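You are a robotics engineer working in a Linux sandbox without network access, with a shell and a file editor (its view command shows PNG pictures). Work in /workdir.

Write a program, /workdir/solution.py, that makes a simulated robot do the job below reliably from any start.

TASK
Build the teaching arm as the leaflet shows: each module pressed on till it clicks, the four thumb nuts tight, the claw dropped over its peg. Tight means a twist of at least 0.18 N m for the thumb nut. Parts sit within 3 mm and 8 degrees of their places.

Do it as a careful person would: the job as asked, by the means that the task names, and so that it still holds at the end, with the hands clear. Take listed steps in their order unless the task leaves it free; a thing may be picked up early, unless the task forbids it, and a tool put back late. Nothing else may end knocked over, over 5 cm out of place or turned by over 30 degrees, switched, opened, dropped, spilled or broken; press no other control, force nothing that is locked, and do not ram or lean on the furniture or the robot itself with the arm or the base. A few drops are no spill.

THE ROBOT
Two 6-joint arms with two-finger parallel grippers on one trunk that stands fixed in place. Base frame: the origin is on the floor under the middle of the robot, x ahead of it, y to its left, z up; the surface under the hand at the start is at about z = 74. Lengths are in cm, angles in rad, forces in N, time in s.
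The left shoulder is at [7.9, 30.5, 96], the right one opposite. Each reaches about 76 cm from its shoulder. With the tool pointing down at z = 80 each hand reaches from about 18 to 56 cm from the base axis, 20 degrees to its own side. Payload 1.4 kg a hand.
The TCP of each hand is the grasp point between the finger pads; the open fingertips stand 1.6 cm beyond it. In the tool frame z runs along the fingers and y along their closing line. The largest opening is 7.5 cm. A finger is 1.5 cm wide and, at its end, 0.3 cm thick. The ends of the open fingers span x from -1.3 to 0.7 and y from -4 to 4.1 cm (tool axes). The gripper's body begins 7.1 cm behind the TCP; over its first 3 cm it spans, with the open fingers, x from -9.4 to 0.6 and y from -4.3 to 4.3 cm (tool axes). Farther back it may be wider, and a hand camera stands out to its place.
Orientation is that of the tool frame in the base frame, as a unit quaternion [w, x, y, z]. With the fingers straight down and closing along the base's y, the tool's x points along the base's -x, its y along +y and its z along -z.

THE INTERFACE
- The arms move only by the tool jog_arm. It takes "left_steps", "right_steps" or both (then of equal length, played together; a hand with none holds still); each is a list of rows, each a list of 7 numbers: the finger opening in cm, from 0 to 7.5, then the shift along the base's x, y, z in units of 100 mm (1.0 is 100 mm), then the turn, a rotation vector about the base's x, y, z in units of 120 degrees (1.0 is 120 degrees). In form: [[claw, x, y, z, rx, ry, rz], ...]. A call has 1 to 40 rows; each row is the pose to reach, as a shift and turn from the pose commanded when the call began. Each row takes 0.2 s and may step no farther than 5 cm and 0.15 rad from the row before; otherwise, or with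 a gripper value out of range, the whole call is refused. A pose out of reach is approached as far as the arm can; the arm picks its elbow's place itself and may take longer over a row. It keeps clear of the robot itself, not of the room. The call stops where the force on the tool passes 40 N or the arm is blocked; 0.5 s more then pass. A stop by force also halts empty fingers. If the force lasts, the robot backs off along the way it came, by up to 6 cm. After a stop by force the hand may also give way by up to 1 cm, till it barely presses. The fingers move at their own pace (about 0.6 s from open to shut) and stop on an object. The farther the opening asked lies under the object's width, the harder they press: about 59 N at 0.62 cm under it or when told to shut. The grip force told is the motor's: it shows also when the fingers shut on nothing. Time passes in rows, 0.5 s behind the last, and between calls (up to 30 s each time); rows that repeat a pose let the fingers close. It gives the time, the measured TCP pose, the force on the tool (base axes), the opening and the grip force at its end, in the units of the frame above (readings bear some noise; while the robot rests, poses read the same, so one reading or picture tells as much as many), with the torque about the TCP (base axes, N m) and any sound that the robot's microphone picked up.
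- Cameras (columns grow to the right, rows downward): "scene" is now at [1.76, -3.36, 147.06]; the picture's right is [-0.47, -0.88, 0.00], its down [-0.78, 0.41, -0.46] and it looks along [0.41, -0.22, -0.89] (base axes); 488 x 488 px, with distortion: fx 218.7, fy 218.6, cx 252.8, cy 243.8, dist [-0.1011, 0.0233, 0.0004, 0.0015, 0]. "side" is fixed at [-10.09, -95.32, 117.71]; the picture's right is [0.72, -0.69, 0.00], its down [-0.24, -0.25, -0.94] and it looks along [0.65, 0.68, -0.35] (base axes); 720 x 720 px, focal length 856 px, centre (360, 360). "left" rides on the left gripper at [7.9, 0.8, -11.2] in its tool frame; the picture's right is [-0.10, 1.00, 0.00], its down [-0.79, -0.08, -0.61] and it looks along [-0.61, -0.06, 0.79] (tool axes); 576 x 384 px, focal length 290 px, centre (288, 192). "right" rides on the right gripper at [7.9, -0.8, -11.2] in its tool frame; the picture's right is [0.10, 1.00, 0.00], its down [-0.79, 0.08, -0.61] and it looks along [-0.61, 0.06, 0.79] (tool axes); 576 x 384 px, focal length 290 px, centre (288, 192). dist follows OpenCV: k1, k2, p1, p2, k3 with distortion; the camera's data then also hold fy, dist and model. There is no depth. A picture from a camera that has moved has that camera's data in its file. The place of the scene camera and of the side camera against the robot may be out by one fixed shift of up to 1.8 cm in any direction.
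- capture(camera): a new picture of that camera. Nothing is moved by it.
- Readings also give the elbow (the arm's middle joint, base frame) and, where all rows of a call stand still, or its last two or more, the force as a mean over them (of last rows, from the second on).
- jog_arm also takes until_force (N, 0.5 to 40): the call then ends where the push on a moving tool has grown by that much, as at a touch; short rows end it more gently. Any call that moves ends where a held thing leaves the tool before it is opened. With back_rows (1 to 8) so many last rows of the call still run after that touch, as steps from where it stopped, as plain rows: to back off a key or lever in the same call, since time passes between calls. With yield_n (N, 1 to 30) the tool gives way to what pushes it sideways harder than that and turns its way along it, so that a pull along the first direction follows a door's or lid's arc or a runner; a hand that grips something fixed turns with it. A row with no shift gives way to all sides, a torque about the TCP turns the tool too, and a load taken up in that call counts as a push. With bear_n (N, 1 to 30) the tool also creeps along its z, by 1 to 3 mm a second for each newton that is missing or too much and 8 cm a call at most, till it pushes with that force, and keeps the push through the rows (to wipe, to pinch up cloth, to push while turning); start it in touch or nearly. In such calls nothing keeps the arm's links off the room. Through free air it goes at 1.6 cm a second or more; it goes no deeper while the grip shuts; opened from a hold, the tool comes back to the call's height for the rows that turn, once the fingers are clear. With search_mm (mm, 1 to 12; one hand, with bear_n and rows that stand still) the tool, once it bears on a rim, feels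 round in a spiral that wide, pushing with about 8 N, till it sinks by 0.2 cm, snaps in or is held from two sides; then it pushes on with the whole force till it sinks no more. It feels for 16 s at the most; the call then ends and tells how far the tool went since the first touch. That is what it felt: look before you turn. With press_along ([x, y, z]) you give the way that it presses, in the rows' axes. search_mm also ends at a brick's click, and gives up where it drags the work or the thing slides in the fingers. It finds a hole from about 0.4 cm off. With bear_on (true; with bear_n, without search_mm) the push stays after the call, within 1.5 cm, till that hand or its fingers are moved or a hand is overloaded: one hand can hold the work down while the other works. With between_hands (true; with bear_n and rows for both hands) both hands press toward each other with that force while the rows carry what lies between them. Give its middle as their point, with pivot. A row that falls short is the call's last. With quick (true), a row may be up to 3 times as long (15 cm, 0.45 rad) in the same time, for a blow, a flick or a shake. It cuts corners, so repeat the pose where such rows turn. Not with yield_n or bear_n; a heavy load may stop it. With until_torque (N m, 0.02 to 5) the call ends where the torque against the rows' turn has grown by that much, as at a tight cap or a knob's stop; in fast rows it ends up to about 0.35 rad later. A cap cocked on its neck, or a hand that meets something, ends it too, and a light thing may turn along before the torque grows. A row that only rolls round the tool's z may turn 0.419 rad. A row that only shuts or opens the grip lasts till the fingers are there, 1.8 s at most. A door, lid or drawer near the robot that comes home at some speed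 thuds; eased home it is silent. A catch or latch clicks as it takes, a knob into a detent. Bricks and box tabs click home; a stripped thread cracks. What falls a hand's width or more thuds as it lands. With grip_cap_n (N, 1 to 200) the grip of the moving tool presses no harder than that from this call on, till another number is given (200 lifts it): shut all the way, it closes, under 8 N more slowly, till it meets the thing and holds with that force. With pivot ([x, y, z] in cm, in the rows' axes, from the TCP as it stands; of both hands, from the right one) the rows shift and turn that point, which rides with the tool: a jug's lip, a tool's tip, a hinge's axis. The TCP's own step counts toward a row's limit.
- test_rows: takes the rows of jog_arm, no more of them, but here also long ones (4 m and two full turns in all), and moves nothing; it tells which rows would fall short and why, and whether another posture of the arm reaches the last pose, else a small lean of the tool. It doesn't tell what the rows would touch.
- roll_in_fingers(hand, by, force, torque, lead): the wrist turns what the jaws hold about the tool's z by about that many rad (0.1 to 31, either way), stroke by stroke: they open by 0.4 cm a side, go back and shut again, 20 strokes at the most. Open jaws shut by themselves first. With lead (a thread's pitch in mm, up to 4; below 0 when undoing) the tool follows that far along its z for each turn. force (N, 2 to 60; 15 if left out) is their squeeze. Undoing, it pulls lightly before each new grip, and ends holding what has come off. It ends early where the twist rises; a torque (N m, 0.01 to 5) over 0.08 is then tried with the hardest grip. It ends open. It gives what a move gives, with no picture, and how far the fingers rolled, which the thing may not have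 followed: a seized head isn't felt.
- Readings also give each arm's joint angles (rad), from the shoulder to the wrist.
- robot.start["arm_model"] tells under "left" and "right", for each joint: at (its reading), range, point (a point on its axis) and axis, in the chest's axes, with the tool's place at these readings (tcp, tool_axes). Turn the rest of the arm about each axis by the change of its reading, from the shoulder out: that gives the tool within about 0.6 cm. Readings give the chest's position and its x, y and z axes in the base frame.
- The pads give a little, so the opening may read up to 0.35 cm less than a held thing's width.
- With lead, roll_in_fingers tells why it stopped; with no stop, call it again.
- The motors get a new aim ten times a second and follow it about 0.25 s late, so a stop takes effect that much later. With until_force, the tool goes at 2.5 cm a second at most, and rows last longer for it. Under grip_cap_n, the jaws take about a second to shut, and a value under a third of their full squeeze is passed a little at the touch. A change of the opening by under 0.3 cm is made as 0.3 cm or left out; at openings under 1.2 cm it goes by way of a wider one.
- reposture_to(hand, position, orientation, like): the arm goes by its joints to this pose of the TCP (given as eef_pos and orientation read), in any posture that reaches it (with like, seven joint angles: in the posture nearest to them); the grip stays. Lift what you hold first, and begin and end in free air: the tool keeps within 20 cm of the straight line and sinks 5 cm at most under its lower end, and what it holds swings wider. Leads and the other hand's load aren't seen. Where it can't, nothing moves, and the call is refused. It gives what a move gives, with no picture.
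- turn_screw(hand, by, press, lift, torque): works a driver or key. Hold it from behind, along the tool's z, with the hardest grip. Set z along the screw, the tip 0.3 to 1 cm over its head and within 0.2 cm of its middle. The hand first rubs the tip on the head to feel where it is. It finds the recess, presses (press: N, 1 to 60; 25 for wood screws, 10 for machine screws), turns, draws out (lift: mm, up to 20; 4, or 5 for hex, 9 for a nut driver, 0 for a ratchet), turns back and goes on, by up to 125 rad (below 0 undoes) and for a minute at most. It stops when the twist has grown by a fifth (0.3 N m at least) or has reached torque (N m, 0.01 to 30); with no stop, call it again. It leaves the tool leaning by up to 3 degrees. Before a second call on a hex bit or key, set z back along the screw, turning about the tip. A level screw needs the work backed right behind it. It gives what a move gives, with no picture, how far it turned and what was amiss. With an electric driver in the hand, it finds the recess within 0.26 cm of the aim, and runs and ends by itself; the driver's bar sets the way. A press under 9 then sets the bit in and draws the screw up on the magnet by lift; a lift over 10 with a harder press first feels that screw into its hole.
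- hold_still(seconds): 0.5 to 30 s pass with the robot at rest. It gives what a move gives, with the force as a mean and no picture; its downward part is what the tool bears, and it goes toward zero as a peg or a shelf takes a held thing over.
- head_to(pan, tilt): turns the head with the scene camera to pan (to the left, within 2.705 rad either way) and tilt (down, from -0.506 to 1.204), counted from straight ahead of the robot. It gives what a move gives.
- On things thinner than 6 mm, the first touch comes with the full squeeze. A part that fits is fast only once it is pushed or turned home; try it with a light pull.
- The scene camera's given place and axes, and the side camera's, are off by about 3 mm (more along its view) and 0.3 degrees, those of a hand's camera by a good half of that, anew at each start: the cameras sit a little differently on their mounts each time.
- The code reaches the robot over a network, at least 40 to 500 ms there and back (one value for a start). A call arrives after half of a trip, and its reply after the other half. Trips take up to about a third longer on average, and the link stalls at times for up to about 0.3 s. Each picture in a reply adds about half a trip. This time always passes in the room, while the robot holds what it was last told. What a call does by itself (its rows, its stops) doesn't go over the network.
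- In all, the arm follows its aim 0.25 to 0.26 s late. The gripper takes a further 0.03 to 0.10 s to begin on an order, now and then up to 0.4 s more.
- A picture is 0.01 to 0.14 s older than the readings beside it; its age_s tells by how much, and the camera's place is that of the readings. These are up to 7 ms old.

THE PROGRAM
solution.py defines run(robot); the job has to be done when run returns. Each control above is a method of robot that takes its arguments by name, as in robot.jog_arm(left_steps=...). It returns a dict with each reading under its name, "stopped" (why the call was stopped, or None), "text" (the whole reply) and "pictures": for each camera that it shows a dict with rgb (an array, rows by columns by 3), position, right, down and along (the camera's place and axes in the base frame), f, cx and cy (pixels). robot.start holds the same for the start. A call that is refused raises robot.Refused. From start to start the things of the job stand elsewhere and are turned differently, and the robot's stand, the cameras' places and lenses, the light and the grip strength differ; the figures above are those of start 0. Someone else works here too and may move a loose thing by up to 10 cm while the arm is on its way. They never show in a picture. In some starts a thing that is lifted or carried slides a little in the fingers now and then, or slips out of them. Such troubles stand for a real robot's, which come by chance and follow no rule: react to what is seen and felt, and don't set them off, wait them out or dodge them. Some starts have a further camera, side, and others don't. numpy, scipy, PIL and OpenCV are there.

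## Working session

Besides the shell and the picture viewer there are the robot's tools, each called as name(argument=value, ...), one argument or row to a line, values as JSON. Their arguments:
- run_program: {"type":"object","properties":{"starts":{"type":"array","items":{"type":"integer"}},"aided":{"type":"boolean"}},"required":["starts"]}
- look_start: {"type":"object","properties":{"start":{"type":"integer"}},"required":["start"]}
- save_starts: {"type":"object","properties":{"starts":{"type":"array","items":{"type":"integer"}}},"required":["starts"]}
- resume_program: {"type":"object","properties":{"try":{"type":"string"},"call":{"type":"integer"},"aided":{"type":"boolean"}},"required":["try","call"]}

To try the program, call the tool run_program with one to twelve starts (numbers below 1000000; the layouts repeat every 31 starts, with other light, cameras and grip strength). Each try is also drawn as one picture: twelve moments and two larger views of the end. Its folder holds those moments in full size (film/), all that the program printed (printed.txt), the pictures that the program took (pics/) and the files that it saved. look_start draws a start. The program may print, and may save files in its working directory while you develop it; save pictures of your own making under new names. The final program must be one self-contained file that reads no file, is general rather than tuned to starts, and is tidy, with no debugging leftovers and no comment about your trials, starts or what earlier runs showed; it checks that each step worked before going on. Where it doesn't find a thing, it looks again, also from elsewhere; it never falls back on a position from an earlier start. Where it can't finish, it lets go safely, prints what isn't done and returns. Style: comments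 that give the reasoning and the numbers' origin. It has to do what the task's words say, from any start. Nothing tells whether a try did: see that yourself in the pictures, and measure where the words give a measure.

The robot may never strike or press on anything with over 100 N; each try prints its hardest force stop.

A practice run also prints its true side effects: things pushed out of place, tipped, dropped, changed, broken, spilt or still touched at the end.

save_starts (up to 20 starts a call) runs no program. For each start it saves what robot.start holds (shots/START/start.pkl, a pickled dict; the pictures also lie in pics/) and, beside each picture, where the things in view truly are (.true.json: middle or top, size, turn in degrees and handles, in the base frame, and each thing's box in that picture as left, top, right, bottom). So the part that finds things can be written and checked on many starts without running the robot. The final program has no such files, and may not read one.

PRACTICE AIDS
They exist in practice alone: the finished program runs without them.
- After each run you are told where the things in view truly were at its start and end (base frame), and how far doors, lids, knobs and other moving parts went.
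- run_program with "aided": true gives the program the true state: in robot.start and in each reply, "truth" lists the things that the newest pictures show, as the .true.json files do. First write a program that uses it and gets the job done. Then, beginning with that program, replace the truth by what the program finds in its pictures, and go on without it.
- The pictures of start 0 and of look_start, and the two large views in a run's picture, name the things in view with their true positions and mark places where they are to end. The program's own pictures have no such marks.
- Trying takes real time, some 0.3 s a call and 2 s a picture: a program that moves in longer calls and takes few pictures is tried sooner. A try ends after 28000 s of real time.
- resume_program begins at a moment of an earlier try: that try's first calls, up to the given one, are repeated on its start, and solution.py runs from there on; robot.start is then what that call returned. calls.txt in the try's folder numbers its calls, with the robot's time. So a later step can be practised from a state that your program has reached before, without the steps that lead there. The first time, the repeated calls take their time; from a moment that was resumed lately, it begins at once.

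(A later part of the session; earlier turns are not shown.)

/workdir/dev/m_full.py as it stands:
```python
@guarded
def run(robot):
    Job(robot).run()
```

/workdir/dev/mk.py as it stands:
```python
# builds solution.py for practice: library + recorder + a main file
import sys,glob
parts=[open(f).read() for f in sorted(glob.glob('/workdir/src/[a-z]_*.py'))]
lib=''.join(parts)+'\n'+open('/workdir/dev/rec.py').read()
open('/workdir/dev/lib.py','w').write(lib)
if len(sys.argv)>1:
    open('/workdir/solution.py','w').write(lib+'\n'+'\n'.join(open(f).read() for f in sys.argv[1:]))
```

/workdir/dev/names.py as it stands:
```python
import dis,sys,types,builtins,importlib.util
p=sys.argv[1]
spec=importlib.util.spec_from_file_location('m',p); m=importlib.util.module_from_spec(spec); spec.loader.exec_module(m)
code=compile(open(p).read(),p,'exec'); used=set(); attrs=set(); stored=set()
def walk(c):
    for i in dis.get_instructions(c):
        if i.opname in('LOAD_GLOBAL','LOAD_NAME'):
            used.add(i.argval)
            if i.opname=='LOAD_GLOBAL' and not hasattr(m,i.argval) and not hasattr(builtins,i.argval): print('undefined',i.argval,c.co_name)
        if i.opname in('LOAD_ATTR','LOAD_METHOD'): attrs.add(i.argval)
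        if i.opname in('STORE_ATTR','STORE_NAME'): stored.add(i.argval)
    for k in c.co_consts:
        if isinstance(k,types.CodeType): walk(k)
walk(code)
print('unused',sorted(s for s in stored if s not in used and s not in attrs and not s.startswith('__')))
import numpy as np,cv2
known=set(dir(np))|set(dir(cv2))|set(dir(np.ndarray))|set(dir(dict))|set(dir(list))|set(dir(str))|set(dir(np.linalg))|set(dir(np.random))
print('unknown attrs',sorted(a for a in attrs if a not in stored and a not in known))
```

```bash
cd /workdir; sed -n 1,380p src/h_job.py
```

```text
# ---------------------------------------------------------------- setting a part on

class Hunt:
    """Where a socket may truly take its peg, given where it was seen to stand on the rim."""

    STEP = .02
    GRID = np.stack(np.meshgrid(*[np.arange(-15, 16) * STEP] * 2), -1)
    PLAY = .06          # the clearance of the kit's joints, and about the scatter of a move

    def __init__(self, cov):
        self.odds = np.exp(-.5 * (self.GRID @ np.linalg.inv(cov) * self.GRID).sum(-1))

    def missed(self, at):
        self.odds *= 1 - .75 * np.exp(-(abs(self.GRID - at).max(-1) / self.PLAY) ** 4)

    def best(self):
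        chance = cv2.GaussianBlur(self.odds, (0, 0), self.PLAY / self.STEP)
        return self.GRID.reshape(-1, 2)[chance.argmax()]


def watch(world, arm, touched=False):
    """A picture with a part in the hand. A touch bends the arm in ways that it doesn't read."""
    thing, kalman = arm.held, world.kalman
    kalman.loosen(thing, [.01, .005, .01, .1 * DEG, .25 * DEG, .1 * DEG])
    if touched:
        kalman.loosen(arm.tool, spread6(.08, .08, .25, .25))
        kalman.loosen(world['base'], spread6(.03, 0, 0, .2))
    view = arm.capture()
    return view, world.follow_held(arm, view)


def let_go(arm, opening, distance, rest=None, ease=None):
    """Opens and draws back along the fingers from the pose rest, after easing to a command."""
    arm.held = None
    rest, ease = arm.tool.pose if rest is None else rest, arm.aim if ease is None else ease
    poses = np.array(arm.line([back(rest, distance)], 1.1, start=rest))
    rows = [ease] * 3 + arm.rows_for(poses[arm.room(arm.joints_for(poses)) > -.05])
    arm.jog(rows + rows[-1:], [arm.opening] * 2 + [opening] * (len(rows) - 1))
    arm.unsettle(0)


class Fitting:
    """Sets the part that a hand holds onto its seat."""

    # Blur makes the held part look a little larger, and so nearer to the camera, than it is.
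    NEARER = .04

    def __init__(self, world, part, plan, engaged):
        self.world, self.part, self.plan, self.arm = world, part, plan, plan.arm
        self.thing, self.host = world[part.name], world[part.host]
        self.seat = part.seat @ plan.spin
        self.aside = np.zeros(2)
        # Whether the part is on its peg, and the pose and command at which the hand leaves it.
        self.engaged, self.rest, self.ease = engaged, None, None

    def in_hand(self):
        ray = unit(self.thing.local[:3, 3] - self.arm.camera.local[:3, 3])
        return pose(self.NEARER * ray) @ self.thing.local

    def goal(self, height, aside=None, twist=0.):
        """The tool's pose that has the part this high over its seat."""
        aside = self.aside if aside is None else aside
        return (self.host.pose @ pose((*aside, height)) @ self.seat @ pose(yaw=twist)
                @ inv(self.in_hand()))

    def see(self, touched=False):
        """The part's shift from its seat, from a new picture."""
        view, supports = watch(self.world, self.arm, touched)
        if not touched:
            self.world.confirm(self.arm, view, supports, self.world['base'])
        if self.thing.support < .3 and not self.engaged:
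            raise Setback('it does not show in the hand')
        T = inv(self.host.pose) @ self.arm.tool.pose @ self.in_hand()
        log('  see', sys._getframe(1).f_code.co_name, 'T' if touched else 'F', fmt(step_between(self.seat, T)), 'F', self.arm.force, 'aim', self.aside, 'ray', unit(move(inv(self.host.pose), self.thing.pose[:3, 3]) - move(inv(self.host.pose), self.arm.camera.pose[:3, 3])))   #DEV
        return T[:3, 3] - self.seat[:3, 3]

    def bear(self, force):
        return self.arm.give(-UP * force, self.thing.pose[:3, 3])

    def enter(self):
        """Gets the socket over its peg: aims by eye, lowers, and tries again after a miss.

        The joints have no chamfer and little more play than a move of the arm scatters.
        """
        arm, depth = self.arm, self.part.depth
        self.see()
        hunt = None
        for _ in range(12):
            # Coming from above leaves the joints' friction as it will be on the way down.
            over = [self.goal(depth + 1.2)] if hunt else []
            for _ in range(3):
                arm.steer(*over, self.goal(depth + .7), stride=.6)
                over, shift = [], self.see()
                if np.linalg.norm(shift[:2] - self.aside) < .35 and shift[2] > depth + .2:
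                    break
            if not hunt:
                slopes = self.thing.within(self.host)[1][:2]
                hunt = Hunt(2 * slopes @ self.world.kalman.cov @ slopes.T + .04 ** 2 * np.eye(2))
            arm.steer(self.goal(depth + .45), self.goal(depth - .45), stride=.2, free=False)
            for may_slide in (self.plan.grip.hold.width > 1.38, False):
                shift = self.see(touched=True)
                if self.is_in(shift):
                    return
                if shift[2] < depth + .15:
                    hunt.missed(shift[:2])
                self.aside = hunt.best()
                if not may_slide or shift[2] > depth + .35:
                    break
                self.slide(shift[:2])
        raise Setback('it does not go onto its seat')

    def is_in(self, shift):
        if self.part.kind == 'nut':
            return np.linalg.norm(shift[:2]) < .12 and shift[2] < .7 and self.catch_thread()
        self.engaged = shift[2] < self.part.depth - .18 and np.linalg.norm(shift[:2]) < .35
        if self.engaged:
            self.aside = .7 * shift[:2]
        return self.engaged

    def slide(self, start):
        """Drags the part from the rim across the socket's place and back, bearing on it lightly.

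        The soft arm winds up by about half a centimetre before the part follows.
        """
        way = self.aside - start
        far = np.linalg.norm(way) + .55
        spots = [start + unit(way) * s for s in np.r_[np.arange(.1, far, .11), far, far]]
        poses = [self.goal(self.part.depth - .1, spot) for spot in spots + [self.aside]]
        self.arm.jog([q + self.bear(3.5) for q in self.arm.rows_for(poses)])

    def catch_thread(self):
        """Gives the nut its first turn, and tries with a light pull whether it has taken."""
        arm = self.arm
        twists = np.linspace(0, FIRST_TURN, 8)[1:]
        rows = arm.rows_for([self.goal(self.part.depth - .1, twist=twist) for twist in twists])
        rows = [q + self.bear(4) for q in rows]
        self.rest = self.goal(self.part.depth - .08, twist=FIRST_TURN)
        self.engaged, self.ease = True, rows[-1] - self.bear(4)
        arm.jog(rows + [arm.rows_for([raised(self.rest, .15)])[0] - self.bear(3.5)] * 2)
        self.engaged = self.see(touched=True)[2] < self.part.depth + .1
        return self.engaged

    def push(self):
        """Pushes the part home: till it clicks, or as hard as its kind needs."""
        arm, part = self.arm, self.part
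        # The stiffest click takes 24 N, and the arm stops by itself at 40 N.
        enough = {'spacer': 0, 'claw': 0, 'deck': 8, 'battery': 20}.get(part.kind, 29)
        for _ in range(4):
            self.rest = self.goal(0)
            rows = arm.rows_for(arm.line([self.rest], .45))
            # Friction leaves the hand bearing a little at that command, so it can't undo a click.
            self.ease, rows = rows[-1], [q + self.bear(2.5) for q in rows]
            force, goal = 2.5, min(enough, 20) + 2
            while goal < 56:
                rows += [self.ease + self.bear(f) for f in np.arange(goal, force, -6)[::-1]]
                arm.jog(rows + rows[-1:])
                log('  push', goal, arm.force, arm.clicks, fmt(step_between(self.rest, arm.tool.pose)))   #DEV
                if arm.clicks or arm.force[2] > enough - 1 or enough < 10:
                    break
                rows, force, goal = [], goal, goal + np.clip(enough + 2 - arm.force[2], 3, 8)
            if arm.clicks:
                return
            if enough > 10:
                arm.jog([self.ease + self.bear(4)] * 2)
            shift = self.see(touched=True)
            # A spacer drops the last bit by itself.
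            if shift[2] < (.7 if part.kind == 'spacer' else .13) and not part.clicks:
                return
            if shift[2] < .13 and self.holds_fast():
                return
            if shift[2] > part.depth - .1:
                self.engaged = False
                break
            self.wiggle(shift[2])
        raise Setback('it does not go home')

    def holds_fast(self):
        self.arm.jog([self.arm.rows_for([self.goal(.15)])[0] - self.bear(2.5)] * 3)
        return self.see(touched=True)[2] < .15

    def wiggle(self, height):
        """Frees a part that sticks on its way down."""
        angles = np.arange(1, 17) * np.pi / 4
        poses = [self.goal(height - .1, .3 * np.array([np.cos(a), np.sin(a)]), DEG * np.sin(a / 2))
                 for a in angles] + [self.goal(height - .1, np.zeros(2))]
        self.arm.jog([q + self.bear(5) for q in self.arm.rows_for(poses)])
        self.aside = np.zeros(2)

    def leave(self, height, doubt):
        """Lets go of the part on its peg, and looks at how high it has stayed."""
        thing = self.thing
        thing.rest_on(self.host, raised(self.seat, height), spread6(.07, doubt, .7, 1.5))
        self.world.kalman.loosen(self.world['base'], spread6(.1, 0, 0, .6))
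        let_go(self.arm, self.plan.release, self.plan.grip.standoff - 1, self.rest, self.ease)
        support = self.world.study(self.arm, self.arm.capture()).get(thing, SURE)
        log('  released', fmt(step_between(self.seat, thing.local)), round(float(support), 2), 'clicks', self.arm.clicks)   #DEV
        # A click is proof enough, and a spacer can't leave its stud.
        if support < .3 and not self.arm.clicks and self.part.kind != 'spacer':
            thing.found = False
            raise Setback('it does not show on its seat')

    def run(self):
        arm, part = self.arm, self.part
        arm.clicks = 0
        try:
            if not self.engaged:
                self.enter()
            if part.kind != 'nut':
                self.push()
        except Setback:
            # Moving off with a part that is on its peg would drag the whole base along.
            if self.engaged:
                self.rest = self.ease = None
                self.thing.fitted = part.kind == 'nut' or arm.clicks > 0
                self.leave(part.depth if part.kind == 'nut' else min(part.depth / 2, .5), .3)
            else:
                arm.steer(raised(arm.tool.pose, 2.), free=False)
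            raise
        self.thing.fitted = True
        self.leave(part.depth - .08 if part.kind == 'nut' else 0, .15)


# ---------------------------------------------------------------- running a nut down

class Tightening:
    """Turns a nut that has caught its thread, stroke by stroke, till it is tight.

    The pads slip on the nut at about 0.012 N m for each newton of squeeze. That limits the twist
    to less than what would turn the whole base on the table (about 0.6 N m).
    """

    WIDTH, OPEN = 2.45, 4.4
    # A free nut reads up to 0.13 N m from the joints' friction; tight is 0.18 more than that.
    FREE, TIGHT = .17, .33
    # In long sweeps the joints trail their commands by this much more than in small steps.
    FRICTION = 1.8

    def __init__(self, world, part, swing, squeeze):
        self.world, self.part, self.swing, self.arm = world, part, swing, swing.arm
        self.nut, self.squeeze, self.firm = world[part.name], squeeze, 40
        self.middle = self.heading = (swing.first + swing.last) / 2

    def height(self):
        return self.nut.local[2, 3] - self.part.seat[2, 3]

    def at(self, heading):
        """The tool's pose; while the nut stands high there is room to take it lower down."""
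        seat = raised(self.part.seat, max(self.height(), 0) / 2)
        return self.swing.at(move(self.world['base'].pose, seat[:3, 3]), heading)

    def arc(self, end):
        """The rows that swing the hand on to this heading."""
        count = int(np.ceil(abs(end - self.heading) / self.swing.stride))
        headings, self.heading = np.linspace(self.heading, end, count + 1), end
        return self.arm.rows_for(self.at(headings), self.FRICTION)

    def see(self):
        """Takes a picture; returns how far the hand is from where it should be."""
        world, arm = self.world, self.arm
        world.kalman.loosen(self.nut, spread6(.005, .05, .1, 0))
        world.kalman.loosen(arm.tool, spread6(.08, .08, .25, .25))
        world.kalman.loosen(world['base'], spread6(.1, 0, 0, .6))
        view = arm.capture()
        world.confirm(arm, view, world.study(arm, view), world['base'])
        log('  nut %.2f'%self.height(), 'F', arm.force, 'off', fmt(step_between(self.at(self.heading), arm.tool.pose)), 'base', world['base'].pose[:2, 3], '%.1f'%(yaw_of(world['base'].pose) / DEG), 'offset', arm.offset / DEG)   #DEV
        return np.linalg.norm(step_between(self.at(self.heading), arm.tool.pose)[:3])

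    def come_in(self):
        """Comes along the fingers from free air, which shows what the commands are off by."""
        arm = self.arm
        arm.steer(back(self.at(self.heading), 4.5), back(self.at(self.heading), 2.5), stride=1.2)
        arm.steer(self.at(self.heading), free=False)

    def return_to(self, heading):
        """Opens, swings back and sees that the fingers stand on either side of the nut's axis.

        A tilted fingertip reaches down beside the nut only with one corner, so half a centimetre
        off it would squeeze the nut's rim and ride up on it.
        """
        arm = self.arm
        rows = self.arc(heading)
        arm.jog([arm.aim] + rows[1:] + rows[-1:], self.OPEN, quick=True)
        for attempt in range(6):
            miss = self.see()
            if miss > .8 or miss > .35 and attempt == 2:
                self.come_in()
                continue
            arm.offset += .6 * (arm.aim - arm.q - arm.drag - arm.offset)
            if miss < .35:
                return
            arm.steer(self.at(heading), free=False)
        raise Setback('the fingers do not come to stand beside it')

    def turn_to(self, heading, force, **manner):
        """Grips and turns; returns the twist at the end. The squeeze is full 0.62 cm under."""
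        arm, rows = self.arm, self.arc(heading)
        opening = self.WIDTH - .62 * force / self.squeeze
        arm.jog(rows[:1] + rows + rows[-1:], [self.OPEN] + [opening] * (len(rows) + 1), quick=True,
                **manner)
        log('  turned', 'tq', arm.torque, 'grip', arm.squeeze, arm.gap, 'F', arm.force, 'off', fmt(step_between(self.at(self.heading), arm.tool.pose)))   #DEV
        return arm.torque[2]

    def stroke(self):
        """One long turn with a light grip; returns whether the nut may have come to its seat.

        Pads that slip on it for long would walk off it, so a rising twist ends the turn.
        """
        arm, low = self.arm, self.height() < .2
        self.return_to(self.swing.first)
        try:
            twist = self.turn_to(self.swing.last, 27, **({'until_torque': .12} if low else {}))
        except Stopped:
            turned = yaw_of(arm.tool.pose @ inv(self.at(self.middle)))
            log('  stopped at', round(turned / DEG), 'tq', arm.torque, 'grip', arm.squeeze, arm.gap, 'F', arm.force)   #DEV
            self.heading = self.middle + turned
            return True
        return arm.squeeze < 7 or low and twist > self.FREE

    def prove(self):
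        """Turns on in small steps with a firmer grip; returns whether it twice reads tight."""
        self.return_to(self.middle + 15 * DEG)
        twists = [0, self.turn_to(self.middle + 5 * DEG, self.firm)]
        if self.arm.squeeze < self.firm / 4:
            self.nut.found = False
            raise Setback('the fingers have missed it')
        while sorted(twists)[-2] < self.TIGHT and len(twists) < 9 and self.heading > self.swing.last:
            if len(twists) > 3 and max(twists) < self.FREE:
                break
            self.arm.jog(self.arc(self.heading - 5 * DEG)[1:])
            twists.append(self.arm.torque[2])
        log('  prove', self.firm, np.array(twists), self.arm.squeeze)   #DEV
        twist = sorted(twists)[-2]
        # In between, it is the pads that slip.
        self.firm += 8 * (.22 < twist < self.TIGHT)
        return twist >= self.TIGHT

    def run_down(self):
        sweep, unproved = self.swing.first - self.swing.last, 0
        # Twice the six turns of the thread are allowed for.
        for _ in range(int(24 * np.pi / sweep)):
            # The pictures give the height to about a turn of the 1 mm thread.
            unproved += sweep * (self.height() < .13)
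            if self.stroke() or unproved > 2 * np.pi:
                unproved = 0
                if self.prove():
                    return True
        return False

    def visit(self, work):
        """Comes to the nut, does the work and draws back."""
        self.see()
        try:
            self.come_in()
            return work()
        finally:
            # Opening before anything else, as the least turn back would slacken it.
            self.arm.opening = self.OPEN
            let_go(self.arm, self.OPEN, 3.5)

    def run(self):
        """A nut can bind short of its seat and be free again after it has been let go.

        So it has to prove tight on a further visit, and on three if it still looks high.
        """
        for _ in range(4):
            if not self.visit(self.run_down):
                break
            if all(self.visit(self.prove) for _ in range(1 if self.height() < .07 else 3)):
                return
        raise Setback('it does not get tight')


# ---------------------------------------------------------------- the job

class Job:
    def __init__(self, robot):
        self.robot, self.world = robot, World(robot)
        self.chance, self.failures = np.random.default_rng(0), 0
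```

```bash
cd /workdir; sed -n 380,713p src/h_job.py
```

```text
        self.chance, self.failures = np.random.default_rng(0), 0
        # Each hand's full squeeze, the arm that last moved, and the latest grip with its gap.
        self.squeeze, self.last_arm, self.grip, self.gap = {}, None, None, 0.
        self.done = []

    def whim(self, count):
        return self.chance.uniform(0, .5 * min(self.failures, 3), count)

    # ---- getting about

    def park(self, arm):
        side = np.sign(arm.foot[1])
        T = pose((30, 42 * side, 99), tool_axes(20 * DEG * side, 5 * DEG))
        if np.linalg.norm(step_between(T, arm.tool.pose)[:3]) > 11:
            travel(self.world, arm, arm.inverse(T))

    def bring(self, arm, q, opening=None):
        for other in self.world.arms:
            if other is not arm:
                self.park(other)
        travel(self.world, arm, q, opening)
        self.last_arm = arm

    def view_of(self, arm, spot, **how):
        """A picture of a spot, or None if the arm can't get one."""
        q = vantage(self.world, arm, np.array(spot, float), **how)
        if q is None:
            return None
        self.bring(arm, q, WIDEST)
        return arm.capture()

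    # ---- finding

    def survey(self):
        """Finds the base, then photographs the table to both sides of it."""
        world = self.world
        right, left = world.arms
        for y in (-12, -35, 5, -55):
            view = self.view_of(right, (50, y, TABLE_Z))
            world.take_tint(right, [view])
            merit, T = world.sight_base(right, view)
            if merit > .25:
                break
        else:
            raise Setback('the base is not to be seen')
        shots = [(right, view)]
        for arm, offsets in ((right, ((14, -8), (16, -32), (-6, -14), (-6, -34))),
                             (left, ((0, 0), (14, 16), (16, 36), (-6, 14), (-6, 36)))):
            for offset in offsets:
                view = self.view_of(arm, (*(T[:2, 3] + offset), TABLE_Z))
                shots += [(arm, view)] if view else []
        world.survey(shots)
        for name in SOUGHT:
            if not world[name].known:
                try:
                    self.seek(world[name])
                except Setback as setback:
                    print(f'{setback}; it will be sought again later')

    def seek(self, thing):
        """Looks for a lost thing: around its last place from several sides, then everywhere."""
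        world = self.world
        thing = next(t for t in thing.chain()[::-1] if not t.found)
        base, last = world['base'].pose[:3, 3], thing.pose[:3, 3]
        views = []
        if last.any():
            views = [(last, 17, 0), ((*last[:2], TABLE_Z), 23, .6), ((*last[:2], TABLE_Z), 23, -.6)]
        spots = [base + (dx, dy, 0) for dx in (-14, 2, 18) for dy in (-42, -21, 0, 21, 42)]
        spots.sort(key=lambda spot: np.linalg.norm(spot - last))
        views += [(spot, 20, swing) for swing in (0, .6) for spot in spots]
        log('SEEK', thing.name, last)   #DEV
        for spot, height, swing in views:
            shot = self.look_at(spot, height=height, swing=swing)
            if not shot:
                continue
            if thing.name in PLATEAUS:
                found = world.relock(*shot, thing) or world.find(*shot, thing)
            else:
                found = world.relock(*shot, thing) or world.find(*shot, thing, range(6), ASTRAY)
                found = found and (thing.parent or self.examine(thing))
            if found:
                return
        raise Setback(f'the {thing.name} is not to be seen')

    def look_at(self, spot, **how):
        """The nearer arm and its picture of a spot, or None."""
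        arm = min(self.world.arms, key=lambda arm: np.linalg.norm(arm.foot - spot))
        view = self.view_of(arm, spot, **how)
        if view:
            self.world.study(arm, view)
        return view and (arm, view)

    def examine(self, thing):
        """Takes close-ups from three sides, as one picture doesn't tell how a fallen part lies."""
        world, spot = self.world, move(thing.pose, thing.shape.middle)
        thing.found, shots, close_ups = False, [], []
        for swing in (-.8, .8, 0):
            shot = self.look_at(spot, height=12, swing=swing)
            if shot:
                shots.append(shot)
                close_ups.append(world.evidence(*shot))
        if shots and world.find(*shots[-1], thing, range(6), LIKELY, close_ups):
            for arm, view in shots:
                arm.recall(view)
                world.study(arm, view)
            log('   examined', thing.name, thing.pose[:3, 3], round(lean_of(thing.pose) / DEG, 1))   #DEV
        return thing.found

    # ---- handling

    def pick(self, part, plan):
        world, arm, grip = self.world, plan.arm, plan.grip
        thing, planned = world[part.name], world[part.name].pose
        standoff = grip.standoff
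        self.bring(arm, arm.joints_for(back(planned @ grip.pose, standoff)), plan.opening)
        for far in (True, False):
            view = arm.capture()
            world.confirm(arm, view, world.study(arm, view), thing)
            if far and part.kind == 'disc' and thing.parent is None:
                world.read_peg(arm, view, thing)
            moved = step_between(planned, thing.pose)
            log('  approach', fmt(step_between(arm.tool.pose, thing.pose @ grip.pose)), 'moved', fmt(moved))   #DEV
            if np.linalg.norm(moved[:3]) > 2 or np.linalg.norm(moved[3:]) > 12 * DEG:
                raise Setback('it lies elsewhere than thought', blame=False)
            if far:
                arm.steer(*(back(thing.pose @ grip.pose, d) for d in (standoff - .8, 2.2)), stride=1.2)
        rows = arm.rows_for(arm.line([back(thing.pose @ grip.pose, d) for d in (1.5, 0)], .8))
        arm.jog(rows + rows[-1:] * 3, [plan.opening] * (len(rows) + 1) + [0, 0])
        log('  gripped', arm.gap, arm.squeeze, arm.force, fmt(step_between(arm.tool.pose, thing.pose @ grip.pose)))   #DEV
        self.gap = arm.gap
        if not grip.hold.width - grip.hold.boss - .43 < self.gap < grip.width + .27:
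            self.world.kalman.loosen(thing, spread6(.5, .1, 2, 8))
            let_go(arm, plan.opening, standoff)
            raise Setback(f'the fingers met something {self.gap:.1f} cm wide')
        self.squeeze[arm] = arm.squeeze
        if world['stand'].parent is thing:
            world['stand'].attach(None)
        thing.attach(arm.tool)
        arm.held, self.grip, thing.support, thing.fitted = thing, grip, 0, False
        self.square_up(arm, thing, grip)

    def lift(self, arm, rise):
        world, thing = self.world, arm.held
        arm.steer(raised(arm.tool.pose, rise), stride=1.2)
        world.kalman.loosen(thing, [.04, .01, .04, .1 * DEG, .4 * DEG, .1 * DEG])
        before = thing.local   #DEV
        watch(world, arm)
        log('  lifted', fmt(step_between(before, thing.local)), round(float(thing.support), 2), arm.gap)   #DEV

    def square_up(self, arm, thing, grip):
        """Feeds in that shutting the fingers has centred the part and laid it flat to the pads."""
        kalman, flat_sided = self.world.kalman, grip.hold.closing is not None
        yaw = 6 if flat_sided else 2 if thing.kind == 'disc' else 0
        # Pads that have missed a boss hold the part by the middle of its body.
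        centre = grip.centre * [arm.gap > grip.hold.width - .43, 1, 1]
        # A part that is met askew either turns to the pads or stays wedged by its corners.
        if grip.skew and arm.gap < grip.hold.width + .1:
            thing.local = thing.local @ pose(centre, yaw=grip.skew) @ pose(-centre)
        elif grip.skew:
            flat_sided = False
        kalman.loosen(thing, [.05 + .4 * abs(grip.skew), .4, .03, 2 * DEG, .7 * DEG, yaw * DEG],
                      thing.local[:3, :3] @ about(2, grip.heading))
        T, slopes = thing.within(arm.tool)
        lever = T[:3, :3] @ centre
        rows = [(slopes[:3] - cross_matrix(lever) @ slopes[3:])[1]]
        residuals, spread = [-(T[:3, 3] + lever)[1]], [.04]
        for axis in [UP] + flat_sided * [about(2, grip.heading)[:, 0]]:
            along = T[:3, :3] @ axis
            rows.append(-(cross_matrix(along) @ slopes[3:])[1])
            residuals.append(-along[1])
            spread.append(.4 * DEG)
        kalman.observe(np.array(rows), np.array(residuals), spread)

    def put_down(self, arm, spot, opening):
        """Sets the held part on the table, feeling for it."""
        world, thing = self.world, arm.held
        self.bring(arm, arm.joints_for(raised(spot, 2.5) @ inv(thing.local)))
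        watch(world, arm)
        arm.steer(raised(spot, .7) @ inv(thing.local), stride=.7)
        unloaded = arm.force[2]
        for height in (-.1, -.4, -.7, -1.):
            arm.steer(raised(spot, height) @ inv(thing.local), stride=.3, free=False)
            log('  down', height, arm.force, unloaded)   #DEV
            if arm.force[2] > unloaded + 3:
                break
        thing.rest_on(None, thing.shape.on_table(thing.pose), spread6(.3, .03, .2, 3))
        let_go(arm, opening, self.grip.standoff)
        view = arm.capture()
        world.confirm(arm, view, world.study(arm, view), thing)

    def relay(self, part, spot, plan):
        """Takes a part to another spot on the table."""
        thing = self.world[part.name]
        self.pick(part, plan)
        self.lift(plan.arm, 3.5)
        arrival = spot @ plan.spin @ plan.grip.pose @ thing.local
        self.put_down(plan.arm, thing.shape.on_table(arrival), plan.release)

    def set_aside(self, arm):
        """Puts the held part on a free spot that leaves the hand room, lying as it does now."""
        thing = arm.held
        spots = free_spots(self.world, thing, rest_of(thing.pose))
        grasps = spots @ inv(thing.local)
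        rooms = [(*hand_room(self.world, arm, thing, [raised(grasps[k], .4)], self.grip, 2.5, (1.4,)),
                  spots[k]) for k in np.argsort(strain(arm, grasps, 3.5))[:40]]
        opening, _, spot = max(rooms, key=lambda room: min(room[1], .1))
        self.put_down(arm, spot, opening)

    def free_hands(self):
        """After a setback: sets down what a hand still holds, and draws the hands back."""
        world = self.world
        for arm in world.arms:
            thing = arm.held
            if thing:
                arm.jog([arm.aim] * 2)
            if thing and arm.gap < max(self.gap - 1, .7):
                # It has slipped out, and lies somewhere below.
                thing.rest_on(None, thing.shape.on_table(thing.pose), spread6(1, .05, .5, 6))
                arm.held, thing.found = None, False
            elif thing:
                self.set_aside(arm)
            elif clearance(world, arm, arm.q, arm.gap)[0] < .5:
                let_go(arm, max(arm.opening, min(arm.gap + 1.2, WIDEST)), 4)

    # ---- one part after another

    def shift_of(self, part):
        """How far a part is from its seat."""
        T = inv(self.world[part.host].pose) @ self.world[part.name].pose
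        return T[:3, 3] - part.seat[:3, 3]

    def is_on(self, part):
        """Only what was pushed home counts: a part that falls onto its seat merely looks so."""
        fast = part.clicks or part.kind == 'nut'
        return self.world[part.name].fitted and abs(self.shift_of(part)).max() < (1.2 if fast else .3)

    def set_on(self, part):
        """Takes a part to its seat, by way of the table where that gives a much better grip."""
        world, thing = self.world, self.world[part.name]
        for _ in range(4):
            righting = rest_of(thing.pose) and plan_righting(world, part, thing.pose, self.whim)
            if righting:
                log('===== righting', part.name, rest_of(thing.pose), rest_of(righting[0]))   #DEV
                self.relay(part, *righting)
        if rest_of(thing.pose):
            raise Setback('it lies toppled over')
        *aside, height = self.shift_of(part)
        over_seat = np.linalg.norm(aside) < .5
        engaged = over_seat and thing.parent is world[part.host] and height < part.depth - .1
        for _ in range(3):
            target = world[part.host].pose @ part.seat
            plan = plan_move(world, part, thing.pose, target, True, self.whim)
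            cost = plan.cost if plan else np.inf
            stopover = cost > 1.6 and not over_seat and plan_stopover(
                world, part, thing.pose, target, self.whim)
            if not stopover or stopover[0] + 1.2 > cost:
                break
            _, spot, plan = stopover
            log('===== stopover', part.name, plan.arm.side, round(plan.grip.heading / DEG), round(plan.grip.tilt / DEG), round(plan.grip.skew / DEG), 'cost %.1f -> %.1f' % (cost, stopover[0]), spot[:2, 3])   #DEV
            self.relay(part, spot, plan)
            plan = None
        if not plan:
            raise Setback('no hand can take it to its seat')
        log('=====', part.name, plan.arm.side, round(plan.grip.heading / DEG), round(plan.grip.tilt / DEG), 'cost %.1f' % plan.cost, plan.opening, plan.release)   #DEV
        self.pick(part, plan)
        fitting = Fitting(world, part, plan, engaged)
        if not engaged:
            self.lift(plan.arm, max(3.5, over_seat * (part.depth + 2 - height)))
            self.bring(plan.arm, plan.arm.joints_for(fitting.goal(part.depth + 2)))
        fitting.run()

    def tighten(self, part):
        world = self.world
        swing = plan_swing(world, world[part.name], (world['base'].pose @ part.seat)[:3, 3],
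                           Tightening.OPEN, self.last_arm)
        arm = swing.arm
        log('===== strokes', part.name, arm.side, 'tilt', round(swing.grip.tilt / DEG), 'sweep', round((swing.first - swing.last) / DEG), 'secs', round(swing.seconds()))   #DEV
        dump(self, f'j{ROBOT.n}_tig{part.name[-1]}.pkl')   #DEV
        tightening = Tightening(world, part, swing, self.squeeze.get(arm, 55.))
        self.bring(arm, arm.joints_for(back(tightening.at(tightening.heading), 4.5)), Tightening.OPEN)
        tightening.run()

    def fit(self, part):
        """Gets one part on, starting afresh after each setback. Returns whether it is on."""
        thing, self.failures = self.world[part.name], 0
        for attempt in range(14):
            try:
                if attempt:
                    self.free_hands()
                for needed in (self.world['base'], thing):
                    while not needed.known:
                        self.seek(needed)
                if not self.is_on(part):
                    self.set_on(part)
                if self.is_on(part):
                    thing.attach(self.world[part.host])
                    if part.kind == 'nut':
                        self.tighten(part)
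                    return True
            except (Setback, self.robot.Refused) as setback:
                print(f'{part.name}: {setback}')
                log('SETBACK', part.name, setback, '|', ' '.join(f'{f.name}:{f.lineno}' for f in traceback.extract_tb(setback.__traceback__)))   #DEV
                self.failures += getattr(setback, 'blame', True)
                if self.failures > 4:
                    break
                # Repeated trouble may mean that it doesn't lie the way it seems to.
                thing.found &= self.failures < 2 or thing.parent is not None
        return False

    def run(self):
        try:
            self.survey()
            self.build()
        except (Setback, self.robot.Refused) as setback:
            print(setback)
        self.finish()

    def build(self):
        for part in PARTS[len(self.done):]:
            dump(self, f'j{ROBOT.n}_{part.name[:3] + part.name[-1]}.pkl')   #DEV
            if not self.fit(part):
                break
            self.done.append(part)

    def finish(self):
        """Lets go of everything, takes the hands clear and says what is not done."""
        for step in (self.free_hands, *(lambda arm=arm: self.park(arm) for arm in self.world.arms)):
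            try:
                step()
            except (Setback, self.robot.Refused) as setback:
                print(setback)
        missing = [part.name for part in PARTS if part not in self.done]
        print('Not done: ' + ', '.join(missing) if missing else 'The teaching arm is built.')
        log('END', missing)   #DEV
```

```bash
cd /workdir/dev; python mk.py m_full.py; python names.py /workdir/solution.py; cp -r ../src ../old/src_030
```

```text
unused ['blame', 'io', 'merit', 'persistent_id', 'persistent_load', 'spread', 'undump']
unknown attrs ['Pickler', 'Unpickler', '__traceback__', '_getframe', 'boss', 'cache', 'closing', 'co_name', 'equations', 'extract_tb', 'f_code', 'flush', 'format_exc', 'groupby', 'jog_arm', 'lineno', 'makedirs', 'namedtuple', 'process_time', 'product', 'release', 'spare', 'spin', 'top', 'x', 'y']
```

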